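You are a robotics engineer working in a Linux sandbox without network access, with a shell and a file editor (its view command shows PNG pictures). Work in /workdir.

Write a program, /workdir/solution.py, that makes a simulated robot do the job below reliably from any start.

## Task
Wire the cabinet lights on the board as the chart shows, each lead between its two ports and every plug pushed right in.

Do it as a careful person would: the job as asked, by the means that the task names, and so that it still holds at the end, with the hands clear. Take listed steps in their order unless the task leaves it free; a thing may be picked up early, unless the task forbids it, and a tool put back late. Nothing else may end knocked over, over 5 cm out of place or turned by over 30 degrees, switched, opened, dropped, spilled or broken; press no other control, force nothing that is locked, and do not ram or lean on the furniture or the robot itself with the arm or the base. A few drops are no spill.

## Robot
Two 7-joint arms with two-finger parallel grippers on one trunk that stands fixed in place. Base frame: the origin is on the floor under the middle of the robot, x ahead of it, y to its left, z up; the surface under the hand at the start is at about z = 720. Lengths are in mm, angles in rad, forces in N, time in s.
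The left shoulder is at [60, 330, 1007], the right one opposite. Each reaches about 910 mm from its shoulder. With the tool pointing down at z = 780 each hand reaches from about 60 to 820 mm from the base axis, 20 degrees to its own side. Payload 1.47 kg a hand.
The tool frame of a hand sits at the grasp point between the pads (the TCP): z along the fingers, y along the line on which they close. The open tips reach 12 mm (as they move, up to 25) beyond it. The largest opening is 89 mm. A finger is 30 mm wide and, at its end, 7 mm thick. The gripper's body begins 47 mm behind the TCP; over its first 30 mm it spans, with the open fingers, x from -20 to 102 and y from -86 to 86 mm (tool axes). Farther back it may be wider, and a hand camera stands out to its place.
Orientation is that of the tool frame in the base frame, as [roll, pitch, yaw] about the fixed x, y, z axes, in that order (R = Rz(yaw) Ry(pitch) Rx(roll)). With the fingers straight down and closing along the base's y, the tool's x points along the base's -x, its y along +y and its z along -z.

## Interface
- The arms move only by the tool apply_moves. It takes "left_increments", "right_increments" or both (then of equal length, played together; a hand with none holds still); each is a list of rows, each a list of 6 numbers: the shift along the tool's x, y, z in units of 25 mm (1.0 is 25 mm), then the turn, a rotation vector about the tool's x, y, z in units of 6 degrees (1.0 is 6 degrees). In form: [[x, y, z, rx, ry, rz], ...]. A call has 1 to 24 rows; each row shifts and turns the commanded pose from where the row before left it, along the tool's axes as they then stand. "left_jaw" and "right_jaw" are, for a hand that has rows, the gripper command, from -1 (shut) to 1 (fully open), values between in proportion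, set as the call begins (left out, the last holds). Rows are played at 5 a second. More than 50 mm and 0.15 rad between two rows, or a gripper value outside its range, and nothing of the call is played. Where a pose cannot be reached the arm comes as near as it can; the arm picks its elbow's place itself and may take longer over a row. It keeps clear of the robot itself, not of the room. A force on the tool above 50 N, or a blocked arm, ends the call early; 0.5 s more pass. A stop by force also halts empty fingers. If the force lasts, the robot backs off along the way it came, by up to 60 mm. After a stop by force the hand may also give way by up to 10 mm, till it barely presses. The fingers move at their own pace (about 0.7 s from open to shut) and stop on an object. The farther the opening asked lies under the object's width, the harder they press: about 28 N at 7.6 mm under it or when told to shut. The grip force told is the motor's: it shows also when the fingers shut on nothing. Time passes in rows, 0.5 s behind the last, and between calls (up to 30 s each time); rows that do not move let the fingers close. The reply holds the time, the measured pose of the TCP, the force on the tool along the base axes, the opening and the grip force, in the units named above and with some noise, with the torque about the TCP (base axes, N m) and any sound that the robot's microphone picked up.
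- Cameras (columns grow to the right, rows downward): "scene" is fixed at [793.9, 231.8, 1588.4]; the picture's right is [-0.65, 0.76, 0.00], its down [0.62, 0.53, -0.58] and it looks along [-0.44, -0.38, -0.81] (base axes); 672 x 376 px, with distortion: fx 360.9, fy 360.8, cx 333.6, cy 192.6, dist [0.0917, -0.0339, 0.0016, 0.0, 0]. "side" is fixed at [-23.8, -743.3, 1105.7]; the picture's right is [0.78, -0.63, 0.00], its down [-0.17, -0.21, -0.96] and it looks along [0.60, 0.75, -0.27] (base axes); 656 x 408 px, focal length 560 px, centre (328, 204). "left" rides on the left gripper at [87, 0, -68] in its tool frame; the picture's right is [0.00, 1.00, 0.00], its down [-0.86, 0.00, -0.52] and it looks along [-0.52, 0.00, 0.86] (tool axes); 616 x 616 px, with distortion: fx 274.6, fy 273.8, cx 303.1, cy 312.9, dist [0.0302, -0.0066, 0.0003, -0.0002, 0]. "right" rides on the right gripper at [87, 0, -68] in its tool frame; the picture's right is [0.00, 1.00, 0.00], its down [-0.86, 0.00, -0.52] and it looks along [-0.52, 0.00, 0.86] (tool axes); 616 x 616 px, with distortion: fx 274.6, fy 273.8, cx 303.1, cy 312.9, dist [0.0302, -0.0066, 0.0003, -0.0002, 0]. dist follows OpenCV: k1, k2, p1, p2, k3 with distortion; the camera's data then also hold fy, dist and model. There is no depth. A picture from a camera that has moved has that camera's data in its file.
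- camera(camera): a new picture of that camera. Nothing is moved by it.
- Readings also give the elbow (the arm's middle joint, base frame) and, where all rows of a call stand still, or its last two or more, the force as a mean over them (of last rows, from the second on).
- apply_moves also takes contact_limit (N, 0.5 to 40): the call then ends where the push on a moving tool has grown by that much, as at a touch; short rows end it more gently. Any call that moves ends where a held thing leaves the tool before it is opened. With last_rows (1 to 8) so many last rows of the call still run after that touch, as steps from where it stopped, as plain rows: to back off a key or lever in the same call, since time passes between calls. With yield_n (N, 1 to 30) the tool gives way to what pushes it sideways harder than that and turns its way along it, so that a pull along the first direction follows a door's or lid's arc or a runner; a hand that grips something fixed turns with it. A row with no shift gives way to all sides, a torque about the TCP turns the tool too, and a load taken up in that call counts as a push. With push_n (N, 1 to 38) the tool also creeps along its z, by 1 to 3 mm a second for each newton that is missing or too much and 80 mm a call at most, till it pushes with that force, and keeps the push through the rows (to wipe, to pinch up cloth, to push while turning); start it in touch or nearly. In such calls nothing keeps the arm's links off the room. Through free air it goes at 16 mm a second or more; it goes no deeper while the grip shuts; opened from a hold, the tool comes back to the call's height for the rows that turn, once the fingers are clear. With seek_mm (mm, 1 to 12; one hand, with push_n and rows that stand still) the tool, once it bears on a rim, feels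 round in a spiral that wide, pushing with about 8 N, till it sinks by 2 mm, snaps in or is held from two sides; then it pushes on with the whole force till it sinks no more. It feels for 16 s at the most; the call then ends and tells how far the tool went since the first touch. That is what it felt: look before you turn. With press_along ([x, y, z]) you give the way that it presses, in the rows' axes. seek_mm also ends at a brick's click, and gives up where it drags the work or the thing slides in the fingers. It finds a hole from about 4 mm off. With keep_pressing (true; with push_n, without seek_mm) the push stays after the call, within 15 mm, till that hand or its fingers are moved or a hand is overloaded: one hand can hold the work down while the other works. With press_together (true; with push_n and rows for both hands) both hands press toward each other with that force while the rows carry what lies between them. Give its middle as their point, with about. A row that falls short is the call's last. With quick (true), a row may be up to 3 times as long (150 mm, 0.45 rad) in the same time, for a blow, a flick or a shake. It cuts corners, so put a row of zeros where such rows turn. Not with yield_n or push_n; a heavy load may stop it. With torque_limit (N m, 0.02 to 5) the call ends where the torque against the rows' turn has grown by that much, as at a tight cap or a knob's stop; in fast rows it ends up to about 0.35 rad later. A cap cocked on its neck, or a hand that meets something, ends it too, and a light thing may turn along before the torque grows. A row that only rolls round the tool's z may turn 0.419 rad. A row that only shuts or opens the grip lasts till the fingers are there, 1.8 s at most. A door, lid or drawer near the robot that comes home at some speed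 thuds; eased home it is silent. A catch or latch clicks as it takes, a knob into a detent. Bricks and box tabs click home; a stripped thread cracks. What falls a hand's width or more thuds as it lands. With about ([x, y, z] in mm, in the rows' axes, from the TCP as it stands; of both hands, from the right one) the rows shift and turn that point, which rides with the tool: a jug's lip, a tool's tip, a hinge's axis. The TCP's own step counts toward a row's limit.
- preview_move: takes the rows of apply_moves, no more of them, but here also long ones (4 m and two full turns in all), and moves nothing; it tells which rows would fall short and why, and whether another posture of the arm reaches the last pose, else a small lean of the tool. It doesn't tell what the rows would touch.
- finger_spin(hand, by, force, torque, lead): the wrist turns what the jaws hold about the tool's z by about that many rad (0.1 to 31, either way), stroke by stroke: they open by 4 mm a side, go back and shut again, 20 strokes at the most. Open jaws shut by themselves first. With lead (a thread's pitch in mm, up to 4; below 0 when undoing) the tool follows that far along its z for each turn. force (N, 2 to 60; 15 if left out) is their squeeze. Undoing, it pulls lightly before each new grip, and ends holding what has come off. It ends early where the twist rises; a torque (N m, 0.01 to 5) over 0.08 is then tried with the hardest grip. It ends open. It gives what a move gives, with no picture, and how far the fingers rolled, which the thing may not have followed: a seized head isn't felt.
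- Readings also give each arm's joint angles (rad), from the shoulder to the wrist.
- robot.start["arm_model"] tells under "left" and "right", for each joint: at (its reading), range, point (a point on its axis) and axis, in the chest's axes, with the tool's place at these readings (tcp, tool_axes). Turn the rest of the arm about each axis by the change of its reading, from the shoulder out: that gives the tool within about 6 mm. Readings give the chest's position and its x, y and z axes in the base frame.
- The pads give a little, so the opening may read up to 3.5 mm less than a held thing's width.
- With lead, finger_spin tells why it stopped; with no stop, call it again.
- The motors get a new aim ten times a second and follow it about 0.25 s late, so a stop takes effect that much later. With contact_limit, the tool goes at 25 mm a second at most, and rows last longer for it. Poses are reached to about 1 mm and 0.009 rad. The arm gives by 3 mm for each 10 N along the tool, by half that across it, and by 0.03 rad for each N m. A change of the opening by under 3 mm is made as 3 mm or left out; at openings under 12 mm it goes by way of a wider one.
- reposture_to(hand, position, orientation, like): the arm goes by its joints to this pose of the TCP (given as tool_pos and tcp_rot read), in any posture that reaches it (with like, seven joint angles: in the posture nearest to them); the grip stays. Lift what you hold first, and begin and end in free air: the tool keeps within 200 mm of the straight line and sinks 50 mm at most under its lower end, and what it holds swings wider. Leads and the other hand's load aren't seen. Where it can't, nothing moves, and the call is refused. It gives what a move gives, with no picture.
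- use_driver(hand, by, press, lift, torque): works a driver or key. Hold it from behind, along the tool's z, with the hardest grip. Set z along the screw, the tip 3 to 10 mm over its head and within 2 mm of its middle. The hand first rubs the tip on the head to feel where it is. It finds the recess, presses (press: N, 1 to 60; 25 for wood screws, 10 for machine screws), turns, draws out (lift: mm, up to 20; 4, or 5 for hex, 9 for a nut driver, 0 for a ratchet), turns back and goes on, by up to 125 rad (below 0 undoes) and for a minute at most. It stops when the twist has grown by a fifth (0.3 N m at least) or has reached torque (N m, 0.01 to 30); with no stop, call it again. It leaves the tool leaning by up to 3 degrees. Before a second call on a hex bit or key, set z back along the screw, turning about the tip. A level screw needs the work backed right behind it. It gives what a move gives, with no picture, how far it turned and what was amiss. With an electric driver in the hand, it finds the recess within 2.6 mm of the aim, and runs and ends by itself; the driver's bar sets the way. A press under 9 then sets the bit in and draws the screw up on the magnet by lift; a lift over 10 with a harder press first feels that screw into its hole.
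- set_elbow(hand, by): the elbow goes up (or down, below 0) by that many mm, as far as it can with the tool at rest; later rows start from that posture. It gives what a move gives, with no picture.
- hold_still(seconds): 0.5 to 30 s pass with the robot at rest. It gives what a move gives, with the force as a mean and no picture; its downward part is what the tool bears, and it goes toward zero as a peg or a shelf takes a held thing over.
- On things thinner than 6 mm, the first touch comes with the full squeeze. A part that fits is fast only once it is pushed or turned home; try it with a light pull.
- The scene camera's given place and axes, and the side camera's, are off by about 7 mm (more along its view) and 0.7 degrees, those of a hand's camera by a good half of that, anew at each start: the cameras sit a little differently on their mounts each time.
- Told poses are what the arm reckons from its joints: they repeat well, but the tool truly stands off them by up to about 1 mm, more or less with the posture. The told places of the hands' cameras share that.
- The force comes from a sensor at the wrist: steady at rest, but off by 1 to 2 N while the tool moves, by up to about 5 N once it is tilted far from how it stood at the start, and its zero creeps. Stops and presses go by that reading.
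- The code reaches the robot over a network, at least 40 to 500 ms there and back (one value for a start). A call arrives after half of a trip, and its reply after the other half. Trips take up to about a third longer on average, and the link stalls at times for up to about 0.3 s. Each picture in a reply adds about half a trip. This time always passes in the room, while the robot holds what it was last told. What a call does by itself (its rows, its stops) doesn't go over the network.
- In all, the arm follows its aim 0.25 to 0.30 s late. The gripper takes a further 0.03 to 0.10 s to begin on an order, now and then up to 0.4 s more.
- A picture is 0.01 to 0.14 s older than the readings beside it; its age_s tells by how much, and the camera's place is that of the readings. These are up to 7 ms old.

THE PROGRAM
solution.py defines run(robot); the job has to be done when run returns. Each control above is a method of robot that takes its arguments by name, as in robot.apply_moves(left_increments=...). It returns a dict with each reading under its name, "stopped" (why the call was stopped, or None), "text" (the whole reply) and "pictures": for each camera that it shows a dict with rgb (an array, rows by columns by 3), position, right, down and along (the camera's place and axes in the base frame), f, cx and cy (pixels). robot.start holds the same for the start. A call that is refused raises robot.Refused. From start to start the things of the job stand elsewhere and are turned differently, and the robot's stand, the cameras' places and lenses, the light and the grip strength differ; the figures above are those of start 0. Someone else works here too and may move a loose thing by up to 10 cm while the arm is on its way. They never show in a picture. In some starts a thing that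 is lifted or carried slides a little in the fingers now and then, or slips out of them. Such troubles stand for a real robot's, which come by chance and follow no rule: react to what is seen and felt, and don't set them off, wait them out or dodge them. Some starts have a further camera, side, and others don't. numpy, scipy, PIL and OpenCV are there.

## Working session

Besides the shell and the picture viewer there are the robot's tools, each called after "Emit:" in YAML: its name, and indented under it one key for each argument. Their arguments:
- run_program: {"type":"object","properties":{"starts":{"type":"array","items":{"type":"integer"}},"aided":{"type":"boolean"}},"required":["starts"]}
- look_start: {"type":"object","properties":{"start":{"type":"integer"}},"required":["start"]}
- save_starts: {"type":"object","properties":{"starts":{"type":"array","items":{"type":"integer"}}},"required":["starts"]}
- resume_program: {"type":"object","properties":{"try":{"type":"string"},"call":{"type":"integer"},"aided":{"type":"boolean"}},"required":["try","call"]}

Start 0 reads:
clock: 0.0
left_tool_pos: [437.6, 151.4, 1024.5]
left_tcp_rot: [-3.142, 0.0, 3.14]
left_wrist_force: [0.0, 0.0, 0.0]
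left_moment: [0.0, 0.0, 0.0]
left_finger_gap: 88.8
left_gripper_force: 0.1
left_joint angles: [0.698, -0.211, -0.232, 2.093, -0.051, 1.255, -2.656]
left_elbow: [58.9, 346.8, 1303.9]
right_tool_pos: [413.6, -208.3, 1028.1]
right_tcp_rot: [3.142, 0.0, 3.14]
right_wrist_force: [0.0, 0.0, 0.0]
right_moment: [0.0, 0.0, 0.0]
right_finger_gap: 88.8
right_gripper_force: 0.2
right_joint angles: [1.382, -0.581, -0.834, 2.197, -0.428, 1.377, -2.416]
right_elbow: [73.0, -465.9, 1270.9]
chest position: [-0.0, -0.0, 1007.0]
chest axes: [[1.0, -0.0004, 0.0], [0.0004, 1.0, 0.0], [0.0, 0.0, 1.0]]
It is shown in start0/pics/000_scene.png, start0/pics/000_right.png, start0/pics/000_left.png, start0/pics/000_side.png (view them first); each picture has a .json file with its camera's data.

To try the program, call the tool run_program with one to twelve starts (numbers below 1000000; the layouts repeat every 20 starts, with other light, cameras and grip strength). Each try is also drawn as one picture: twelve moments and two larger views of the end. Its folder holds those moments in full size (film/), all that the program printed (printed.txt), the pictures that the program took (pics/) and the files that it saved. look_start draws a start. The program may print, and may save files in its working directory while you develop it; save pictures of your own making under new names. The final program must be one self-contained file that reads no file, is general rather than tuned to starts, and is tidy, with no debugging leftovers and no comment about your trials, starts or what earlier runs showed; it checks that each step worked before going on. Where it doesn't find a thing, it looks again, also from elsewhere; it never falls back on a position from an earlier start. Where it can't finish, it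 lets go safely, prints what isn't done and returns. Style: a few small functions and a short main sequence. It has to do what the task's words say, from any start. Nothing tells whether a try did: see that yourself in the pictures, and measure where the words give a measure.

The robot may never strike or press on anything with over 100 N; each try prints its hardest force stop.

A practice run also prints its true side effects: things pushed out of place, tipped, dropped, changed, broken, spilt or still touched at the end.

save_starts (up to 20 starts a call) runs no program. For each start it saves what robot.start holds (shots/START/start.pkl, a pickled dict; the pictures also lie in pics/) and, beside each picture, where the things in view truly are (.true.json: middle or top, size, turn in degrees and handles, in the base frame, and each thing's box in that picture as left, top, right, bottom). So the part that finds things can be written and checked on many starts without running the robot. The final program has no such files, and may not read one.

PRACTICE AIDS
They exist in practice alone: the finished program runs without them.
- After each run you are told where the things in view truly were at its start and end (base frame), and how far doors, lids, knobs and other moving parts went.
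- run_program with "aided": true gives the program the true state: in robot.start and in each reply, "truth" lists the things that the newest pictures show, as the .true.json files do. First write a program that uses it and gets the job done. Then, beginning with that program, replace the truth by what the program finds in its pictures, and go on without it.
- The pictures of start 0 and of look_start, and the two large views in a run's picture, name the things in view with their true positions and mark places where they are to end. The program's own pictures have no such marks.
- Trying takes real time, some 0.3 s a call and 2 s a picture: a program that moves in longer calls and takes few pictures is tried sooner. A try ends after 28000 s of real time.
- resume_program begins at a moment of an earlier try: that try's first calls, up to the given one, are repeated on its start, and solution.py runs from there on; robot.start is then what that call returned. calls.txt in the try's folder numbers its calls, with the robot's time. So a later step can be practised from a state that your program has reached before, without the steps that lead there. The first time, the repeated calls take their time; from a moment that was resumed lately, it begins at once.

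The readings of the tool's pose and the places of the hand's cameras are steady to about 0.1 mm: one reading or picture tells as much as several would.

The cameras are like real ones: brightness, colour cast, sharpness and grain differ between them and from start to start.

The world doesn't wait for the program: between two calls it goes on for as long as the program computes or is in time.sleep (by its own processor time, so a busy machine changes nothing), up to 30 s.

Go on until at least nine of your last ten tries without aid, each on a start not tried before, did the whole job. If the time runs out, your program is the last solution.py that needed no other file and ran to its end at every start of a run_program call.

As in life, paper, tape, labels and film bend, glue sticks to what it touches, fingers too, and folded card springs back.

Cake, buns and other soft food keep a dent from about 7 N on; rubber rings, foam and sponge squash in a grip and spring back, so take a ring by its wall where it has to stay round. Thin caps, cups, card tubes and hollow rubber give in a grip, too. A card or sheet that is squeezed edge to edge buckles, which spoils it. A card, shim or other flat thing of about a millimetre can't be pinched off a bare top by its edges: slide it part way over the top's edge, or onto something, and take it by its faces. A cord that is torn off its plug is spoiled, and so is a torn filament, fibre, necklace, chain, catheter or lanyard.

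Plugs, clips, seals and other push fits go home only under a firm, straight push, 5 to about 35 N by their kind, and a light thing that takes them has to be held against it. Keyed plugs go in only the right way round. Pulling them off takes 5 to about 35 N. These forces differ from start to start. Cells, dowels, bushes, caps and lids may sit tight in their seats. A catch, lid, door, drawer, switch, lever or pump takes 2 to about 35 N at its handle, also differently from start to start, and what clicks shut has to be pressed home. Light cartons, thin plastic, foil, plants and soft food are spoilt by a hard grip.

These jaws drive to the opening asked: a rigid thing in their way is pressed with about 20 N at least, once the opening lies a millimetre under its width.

```bash
cd /workdir; ls -laR . | head -50; cat start0/pics/*.json; nproc; free -g; python3 -c "import cv2, scipy, numpy, sys; print(cv2.__version__, scipy.__version__, numpy.__version__, sys.version)"; pip list 2>/dev/null
```

```text
.:
total 16
drwxr-xr-x  4 agent agent 4096 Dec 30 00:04 .
drwxr-xr-x 22 root  root  4096 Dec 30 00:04 ..
drwxr-xr-x  2 agent agent 4096 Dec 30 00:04 pics
drwxr-xr-x  3 agent agent 4096 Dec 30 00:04 start0

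./pics:
total 8
drwxr-xr-x 2 agent agent 4096 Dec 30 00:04 .
drwxr-xr-x 4 agent agent 4096 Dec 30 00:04 ..

./start0:
total 12
drwxr-xr-x 3 agent agent 4096 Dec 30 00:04 .
drwxr-xr-x 4 agent agent 4096 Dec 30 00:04 ..
drwxr-xr-x 2 agent agent 4096 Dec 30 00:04 pics

./start0/pics:
total 1980
drwxr-xr-x 2 agent agent   4096 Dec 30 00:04 .
drwxr-xr-x 3 agent agent   4096 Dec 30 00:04 ..
-rw-r--r-- 1 agent agent    270 Jan  1  1970 000_left.json
-rw-r--r-- 1 agent agent 450939 Jan  1  1970 000_left.png
-rw-r--r-- 1 agent agent    274 Jan  1  1970 000_right.json
-rw-r--r-- 1 agent agent 582517 Jan  1  1970 000_right.png
-rw-r--r-- 1 agent agent    270 Jan  1  1970 000_scene.json
-rw-r--r-- 1 agent agent 454626 Jan  1  1970 000_scene.png
-rw-r--r-- 1 agent agent    196 Jan  1  1970 000_side.json
-rw-r--r-- 1 agent agent 505584 Jan  1  1970 000_side.png
{"position": [350.5, 152.5, 1092.1], "right": [0.0004, 1.0, -0.0001], "down": [0.856, -0.0002, 0.517], "along": [0.517, -0.0003, -0.856], "f": 274.6, "cx": 303.1, "cy": 312.9, "fy": 273.8, "dist": [0.0302, -0.0066, 0.0003, -0.0002, 0], "model": "radial", "age_s": 0.043}{"position": [326.2, -207.9, 1096.1], "right": [0.001, 1.0, -0.0004], "down": [0.8555, -0.0006, 0.5177], "along": [0.5177, -0.0008, -0.8555], "f": 274.6, "cx": 303.1, "cy": 312.9, "fy": 273.8, "dist": [0.0302, -0.0066, 0.0003, -0.0002, 0], "model": "radial", "age_s": 0.018}{"position": [793.9, 231.8, 1588.4], "right": [-0.6521, 0.7581, 0.0], "down": [0.6156, 0.5295, -0.5837], "along": [-0.4425, -0.3806, -0.812], "f": 360.9, "cx": 333.6, "cy": 192.6, "fy": 360.8, "dist": [0.0917, -0.0339, 0.0016, 0.0, 0], "model": "radial", "age_s": 0.025}{"position": [-23.8, -743.3, 1105.7], "right": [0.7787, -0.6274, 0.0], "down": [-0.1691, -0.2099, -0.963], "along": [0.6042, 0.7499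, -0.2696], "f": 560.5, "cx": 328.0, "cy": 204.0, "age_s": 0.019}2
               total        used        free      shared  buff/cache   available
Mem:               3           0           3           0           0           3
Swap:              0           0           0
4.12.0 1.16.1 2.3.5 3.13.15 (main, Aug  5 2026, 12:25:43) [GCC 15.3.0]
```

View /workdir/start0/pics/000_scene.png

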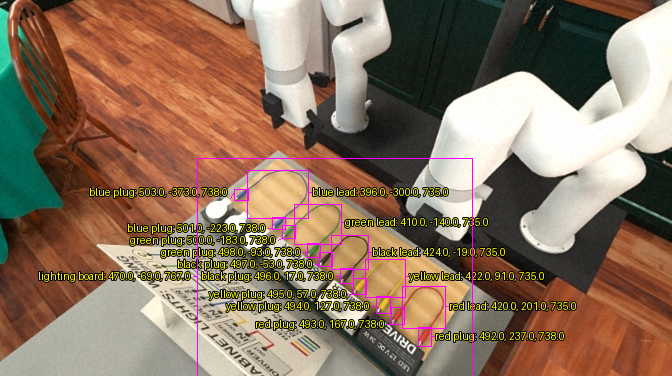

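View /workdir/start0/pics/000_right.png

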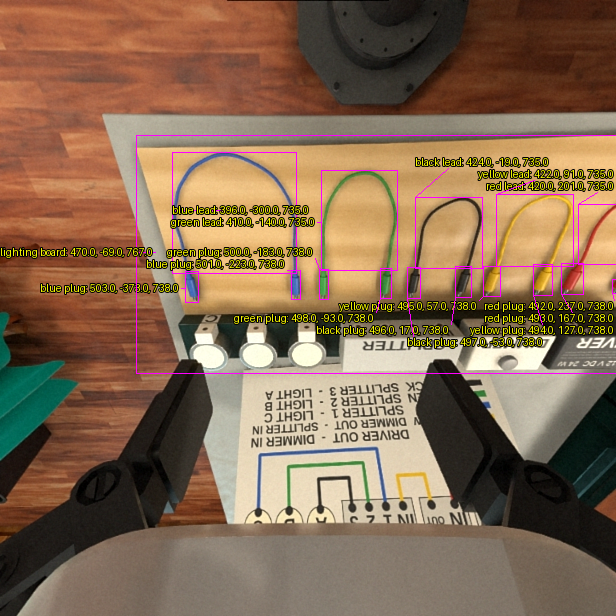

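View /workdir/start0/pics/000_left.png

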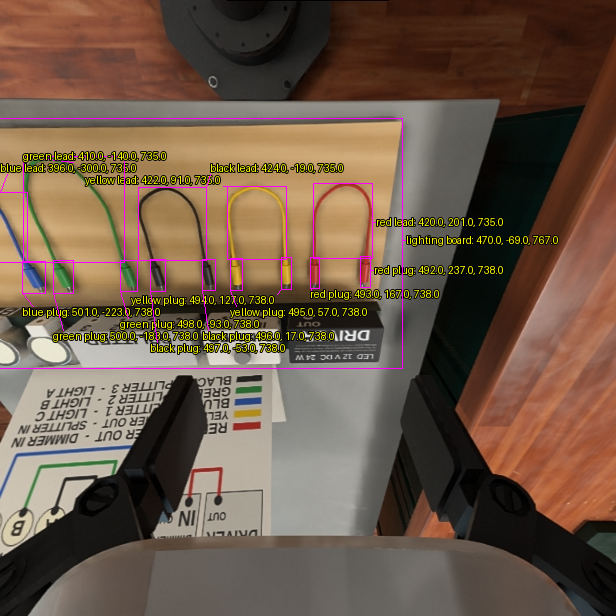

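View /workdir/start0/pics/000_side.png

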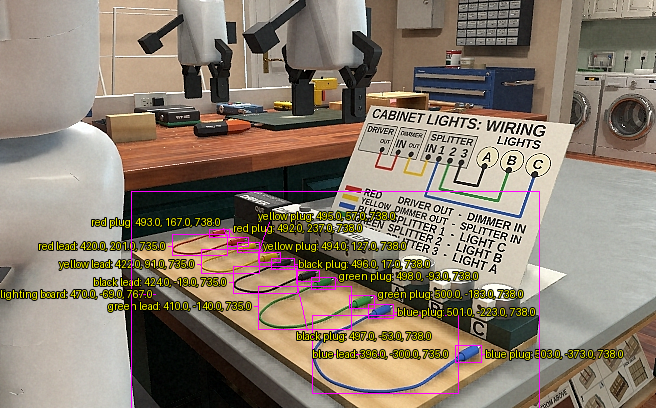

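Emit:
save_starts:
  starts: [0,1,2,3,4,5,6,7,8,9,10,11,12,13,14,15,16,17,18,19]

```text
shots/0: start.pkl, pics/000_scene.true.json, pics/000_right.true.json, pics/000_left.true.json, pics/000_side.true.json
shots/1: start.pkl, pics/000_scene.true.json, pics/000_right.true.json, pics/000_left.true.json, pics/000_side.true.json
shots/2: start.pkl, pics/000_scene.true.json, pics/000_right.true.json, pics/000_left.true.json, pics/000_side.true.json
shots/3: start.pkl, pics/000_scene.true.json, pics/000_right.true.json, pics/000_left.true.json, pics/000_side.true.json
shots/4: start.pkl, pics/000_scene.true.json, pics/000_right.true.json, pics/000_left.true.json, pics/000_side.true.json
shots/5: start.pkl, pics/000_scene.true.json, pics/000_right.true.json, pics/000_left.true.json, pics/000_side.true.json
shots/6: start.pkl, pics/000_scene.true.json, pics/000_right.true.json, pics/000_left.true.json, pics/000_side.true.json
shots/7: start.pkl, pics/000_scene.true.json, pics/000_right.true.json, pics/000_left.true.json, pics/000_side.true.json
shots/8: start.pkl, pics/000_scene.true.json, pics/000_right.true.json, pics/000_left.true.json, pics/000_side.true.json
shots/9: start.pkl, pics/000_scene.true.json, pics/000_right.true.json, pics/000_left.true.json, pics/000_side.true.json
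shots/10: start.pkl, pics/000_scene.true.json, pics/000_right.true.json, pics/000_left.true.json, pics/000_side.true.json
shots/11: start.pkl, pics/000_scene.true.json, pics/000_right.true.json, pics/000_left.true.json, pics/000_side.true.json
shots/12: start.pkl, pics/000_scene.true.json, pics/000_right.true.json, pics/000_left.true.json, pics/000_side.true.json
shots/13: start.pkl, pics/000_scene.true.json, pics/000_right.true.json, pics/000_left.true.json, pics/000_side.true.json
shots/14: start.pkl, pics/000_scene.true.json, pics/000_right.true.json, pics/000_left.true.json, pics/000_side.true.json
shots/15: start.pkl, pics/000_scene.true.json, pics/000_right.true.json, pics/000_left.true.json, pics/000_side.true.json
shots/16: start.pkl, pics/000_scene.true.json, pics/000_right.true.json, pics/000_left.true.json, pics/000_side.true.json
shots/17: start.pkl, pics/000_scene.true.json, pics/000_right.true.json, pics/000_left.true.json, pics/000_side.true.json
shots/18: start.pkl, pics/000_scene.true.json, pics/000_right.true.json, pics/000_left.true.json, pics/000_side.true.json
shots/19: start.pkl, pics/000_scene.true.json, pics/000_right.true.json, pics/000_left.true.json, pics/000_side.true.json
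```

```bash
cd /workdir; ls shots/0 shots/0/pics; cat shots/0/pics/000_side.true.json; python3 -c "
import pickle
d=pickle.load(open('shots/0/start.pkl','rb'))
for k,v in d.items():
    if k=='pictures':
        for c,p in v.items(): print(c,{a:(b if a!='rgb' else b.shape) for a,b in p.items()})
    else: print(k,repr(v))
"
```

```text
shots/0:
pics
start.pkl

shots/0/pics:
000_left.json
000_left.png
000_left.true.json
000_right.json
000_right.png
000_right.true.json
000_scene.json
000_scene.png
000_scene.true.json
000_side.json
000_side.png
000_side.true.json
{"time_s": 0.0, "things": [{"name": "red lead", "centre": [420.0, 201.0, 735.0], "corners": [[394.0, 176.0, 734.0], [472.0, 166.0, 738.0], [471.0, 236.0, 738.0], [391.0, 226.0, 734.0]], "top_z": 738.0, "box": [172, 234, 227, 255]}, {"name": "red plug", "centre": [492.0, 237.0, 738.0], "size": [12.0, 12.0, 46.0], "yaw": -89.0, "tilt": 90, "foot_top_z": [732.0, 744.0], "box": [209, 229, 229, 237]}, {"name": "red plug", "centre": [493.0, 167.0, 738.0], "size": [12.0, 12.0, 46.0], "yaw": -89.0, "tilt": 90, "foot_top_z": [732.0, 744.0], "box": [227, 237, 248, 246]}, {"name": "yellow lead", "centre": [422.0, 91.0, 735.0], "corners": [[395.0, 65.0, 734.0], [474.0, 56.0, 738.0], [473.0, 126.0, 738.0], [393.0, 116.0, 734.0]], "top_z": 738.0, "box": [201, 249, 259, 273]}, {"name": "yellow plug", "centre": [494.0, 127.0, 738.0], "size": [12.0, 12.0, 46.0], "yaw": -89.0, "tilt": 90, "foot_top_z": [732.0, 744.0], "box": [237, 242, 259, 252]}, {"name": "yellow plug", "centre": [495.0, 57.0, 738.0], "size": [12.0, 12.0, 46.0], "yaw": -89.0, "tilt": 90, "foot_top_z": [732.0, 744.0], "box": [258, 252, 280, 262]}, {"name": "blue lead", "centre": [396.0, -300.0, 735.0], "corners": [[357.0, -348.0, 734.0], [482.0, -373.0, 738.0], [479.0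, -224.0, 738.0], [360.0, -247.0, 734.0]], "top_z": 738.0, "box": [312, 315, 458, 393]}, {"name": "blue plug", "centre": [501.0, -223.0, 738.0], "size": [12.0, 12.0, 46.0], "yaw": -89.0, "tilt": 90, "foot_top_z": [732.0, 745.0], "box": [368, 304, 393, 318]}, {"name": "blue plug", "centre": [503.0, -373.0, 738.0], "size": [12.0, 12.0, 46.0], "yaw": -89.0, "tilt": 90, "foot_top_z": [732.0, 745.0], "box": [455, 345, 481, 362]}, {"name": "green lead", "centre": [410.0, -140.0, 735.0], "corners": [[364.0, -164.0, 734.0], [479.0, -183.0, 738.0], [477.0, -94.0, 738.0], [367.0, -114.0, 734.0]], "top_z": 738.0, "box": [258, 286, 351, 329]}, {"name": "green plug", "centre": [498.0, -93.0, 738.0], "size": [12.0, 12.0, 46.0], "yaw": -89.0, "tilt": 90, "foot_top_z": [732.0, 745.0], "box": [311, 277, 335, 289]}, {"name": "green plug", "centre": [500.0, -183.0, 738.0], "size": [12.0, 12.0, 46.0], "yaw": -89.0, "tilt": 90, "foot_top_z": [732.0, 744.0], "box": [349, 295, 374, 308]}, {"name": "black lead", "centre": [424.0, -19.0, 735.0], "corners": [[400.0, -47.0, 734.0], [476.0, -54.0, 738.0], [475.0, 16.0, 738.0], [395.0, 6.0, 734.0]], "top_z": 738.0, "box": [233, 266, 297, 293]}, {"name": "black plug", "centre": [496.0, 17.0, 738.0], "size": [12.0, 12.0, 46.0], "yaw": -89.0, "tilt": 90, "foot_top_z": [732.0, 744.0], "box": [271, 258, 294, 269]}, {"name": "black plug", "centre": [497.0, -53.0, 738.0], "size": [12.0, 12.0, 46.0], "yaw": -89.0, "tilt": 90, "foot_top_z": [732.0, 744.0], "box": [296, 270, 319, 281]}, {"name": "lighting board", "centre": [470.0, -69.0, 767.0], "size": [660.0, 290.0, 94.0], "yaw": -89.0, "tilt": 0, "foot_top_z": [720.0, 814.0], "box": [131, 191, 539, 408]}]}stopped None
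text 'clock: 0.0\nleft_tool_pos: [437.6, 151.4, 1024.5]\nleft_tcp_rot: [-3.142, 0.0, 3.14]\nleft_wrist_force: [0.0, 0.0, 0.0]\nleft_moment: [0.0, 0.0, 0.0]\nleft_finger_gap: 88.8\nleft_gripper_force: 0.1\nleft_joint angles: [0.698, -0.211, -0.232, 2.093, -0.051, 1.255, -2.656]\nleft_elbow: [58.9, 346.8, 1303.9]\nright_tool_pos: [413.6, -208.3, 1028.1]\nright_tcp_rot: [3.142, 0.0, 3.14]\nright_wrist_force: [0.0, 0.0, 0.0]\nright_moment: [0.0, 0.0, 0.0]\nright_finger_gap: 88.8\nright_gripper_force: 0.2\nright_joint angles: [1.382, -0.581, -0.834, 2.197, -0.428, 1.377, -2.416]\nright_elbow: [73.0, -465.9, 1270.9]\nchest position: [-0.0, -0.0, 1007.0]\nchest axes: [[1.0, -0.0004, 0.0], [0.0004, 1.0, 0.0], [0.0, 0.0, 1.0]]'
clock 0.0
left_tool_pos [437.6, 151.4, 1024.5]
left_tcp_rot [-3.142, 0.0, 3.14]
left_wrist_force [0.0, 0.0, 0.0]
left_moment [0.0, 0.0, 0.0]
left_finger_gap 88.8
left_gripper_force 0.1
left_joint angles [0.698, -0.211, -0.232, 2.093, -0.051, 1.255, -2.656]
left_elbow [58.9, 346.8, 1303.9]
right_tool_pos [413.6, -208.3, 1028.1]
right_tcp_rot [3.142, 0.0, 3.14]
right_wrist_force [0.0, 0.0, 0.0]
right_moment [0.0, 0.0, 0.0]
right_finger_gap 88.8
right_gripper_force 0.2
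right_joint angles [1.382, -0.581, -0.834, 2.197, -0.428, 1.377, -2.416]
right_elbow [73.0, -465.9, 1270.9]
chest position [-0.0, -0.0, 1007.0]
chest axes [[1.0, -0.0004, 0.0], [0.0004, 1.0, 0.0], [0.0, 0.0, 1.0]]
scene {'position': array([ 793.9,  231.8, 1588.4]), 'right': array([-0.6521,  0.7581,  0.    ]), 'down': array([ 0.6156,  0.5295, -0.5837]), 'along': array([-0.4425, -0.3806, -0.812 ]), 'f': 360.9, 'cx': 333.6, 'cy': 192.6, 'fy': 360.8, 'dist': array([ 0.0917, -0.0339,  0.0016,  0.    ,  0.    ]), 'model': 'radial', 'age_s': 0.025, 'rgb': (376, 672, 3)}
right {'position': array([ 326.2, -207.9, 1096.1]), 'right': array([ 1.e-03,  1.e+00, -4.e-04]), 'down': array([ 8.555e-01, -6.000e-04,  5.177e-01]), 'along': array([ 5.177e-01, -8.000e-04, -8.555e-01]), 'f': 274.6, 'cx': 303.1, 'cy': 312.9, 'fy': 273.8, 'dist': array([ 0.0302, -0.0066,  0.0003, -0.0002,  0.    ]), 'model': 'radial', 'age_s': 0.018, 'rgb': (616, 616, 3)}
left {'position': array([ 350.5,  152.5, 1092.1]), 'right': array([ 4.e-04,  1.e+00, -1.e-04]), 'down': array([ 8.56e-01, -2.00e-04,  5.17e-01]), 'along': array([ 5.17e-01, -3.00e-04, -8.56e-01]), 'f': 274.6, 'cx': 303.1, 'cy': 312.9, 'fy': 273.8, 'dist': array([ 0.0302, -0.0066,  0.0003, -0.0002,  0.    ]), 'model': 'radial', 'age_s': 0.043, 'rgb': (616, 616, 3)}
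side {'position': array([ -23.8, -743.3, 1105.7]), 'right': array([ 0.7787, -0.6274,  0.    ]), 'down': array([-0.1691, -0.2099, -0.963 ]), 'along': array([ 0.6042,  0.7499, -0.2696]), 'f': 560.5, 'cx': 328.0, 'cy': 204.0, 'age_s': 0.019, 'rgb': (408, 656, 3)}
arm_model {'left': {'at': [0.69726, -0.21084, -0.23248, 2.09213, -0.05079, 1.25524, -2.65657], 'range': [[-3.05433, 3.05433], [-2.02458, 2.05949], [-3.05433, 3.05433], [-0.05236, 3.15905], [-3.05433, 3.05433], [-1.65806, 3.10669], [-3.05433, 3.05433]], 'point': [[60.0, 330.0, 0.0], [60.0, 330.0, 0.0], [13.0, 369.4, 286.5], [59.1, 346.6, 297.2], [370.1, 186.9, 264.4], [370.1, 186.9, 264.4], [437.3, 151.4, 167.4]], 'axis': [[0.0, 0.0, -1.0], [0.6422, 0.7666, 0.0], [0.1604, -0.1344, -0.9779], [0.4521, 0.8906, -0.0482], [-0.8407, 0.4436, 0.3105], [0.4667, 0.8844, 0.0001], [0.0001, -0.0001, 1.0]], 'slides': [False, False, False, False, False, False, False], 'tcp': [437.3, 151.5, 17.6], 'tool_axes': [[-1.0, 0.0005, 0.0001], [0.0005, 1.0, 0.0001], [-0.0001, 0.0001, -1.0]]}, 'right': {'at': [1.38248, -0.58137, -0.83392, 2.19789, -0.42761, 1.37759, -2.41554], 'range': [[-3.05433, 3.05433], [-2.02458, 2.05949], [-3.05433, 3.05433], [-0.05236, 3.15905], [-3.05433, 3.05433], [-1.65806, 3.10669], [-3.05433, 3.05433]], 'point': [[60.0, -330.0, 0.0], [60.0, -330.0, 0.0], [29.9, -488.0, 244.9], [73.6, -466.4, 264.2], [356.6, -258.5, 267.9], [356.6, -258.5, 267.9], [413.5, -208.1, 170.9]], 'axis': [[0.0, 0.0, 1.0], [-0.9823, 0.1873, 0.0], [-0.1028, -0.5394, 0.8358], [-0.5442, 0.7338, 0.4067], [0.7346, 0.6509, -0.1916], [-0.6633, 0.7484, -0.0004], [0.0005, -0.0001, -1.0]], 'slides': [False, False, False, False, False, False, False], 'tcp': [413.6, -208.1, 21.1], 'tool_axes': [[-1.0, 0.0009, -0.0005], [0.0009, 1.0, -0.0001], [0.0005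, -0.0001, -1.0]]}}
```

```bash
cd /workdir; mkdir -p v; cat > mont.py <<'E'
import sys, cv2, numpy as np
def mont(ims, cols, out, s=1):
    h=max(i.shape[0] for i in ims); w=max(i.shape[1] for i in ims)
    rows=(len(ims)+cols-1)//cols
    M=np.zeros((rows*h,cols*w,3),np.uint8)
    for k,i in enumerate(ims):
        if i.ndim==2: i=np.dstack([i]*3)
        M[k//cols*h:k//cols*h+i.shape[0],k%cols*w:k%cols*w+i.shape[1]]=i
    if s!=1: M=cv2.resize(M,None,fx=s,fy=s,interpolation=cv2.INTER_CUBIC if s>1 else cv2.INTER_AREA)
    cv2.imwrite(out,M)
if __name__=='__main__':
    mont([cv2.imread(f) for f in sys.argv[4:]],int(sys.argv[2]),sys.argv[1],float(sys.argv[3]))
E
python3 mont.py v/a.png 3 1 shots/{0,1,2,3,4,5,6,7,8}/pics/000_side.png; python3 mont.py v/b.png 3 1 shots/{9,10,11,12,13,14,15,16,17,18,19}/pics/000_side.png
```

```text
(no output)
```

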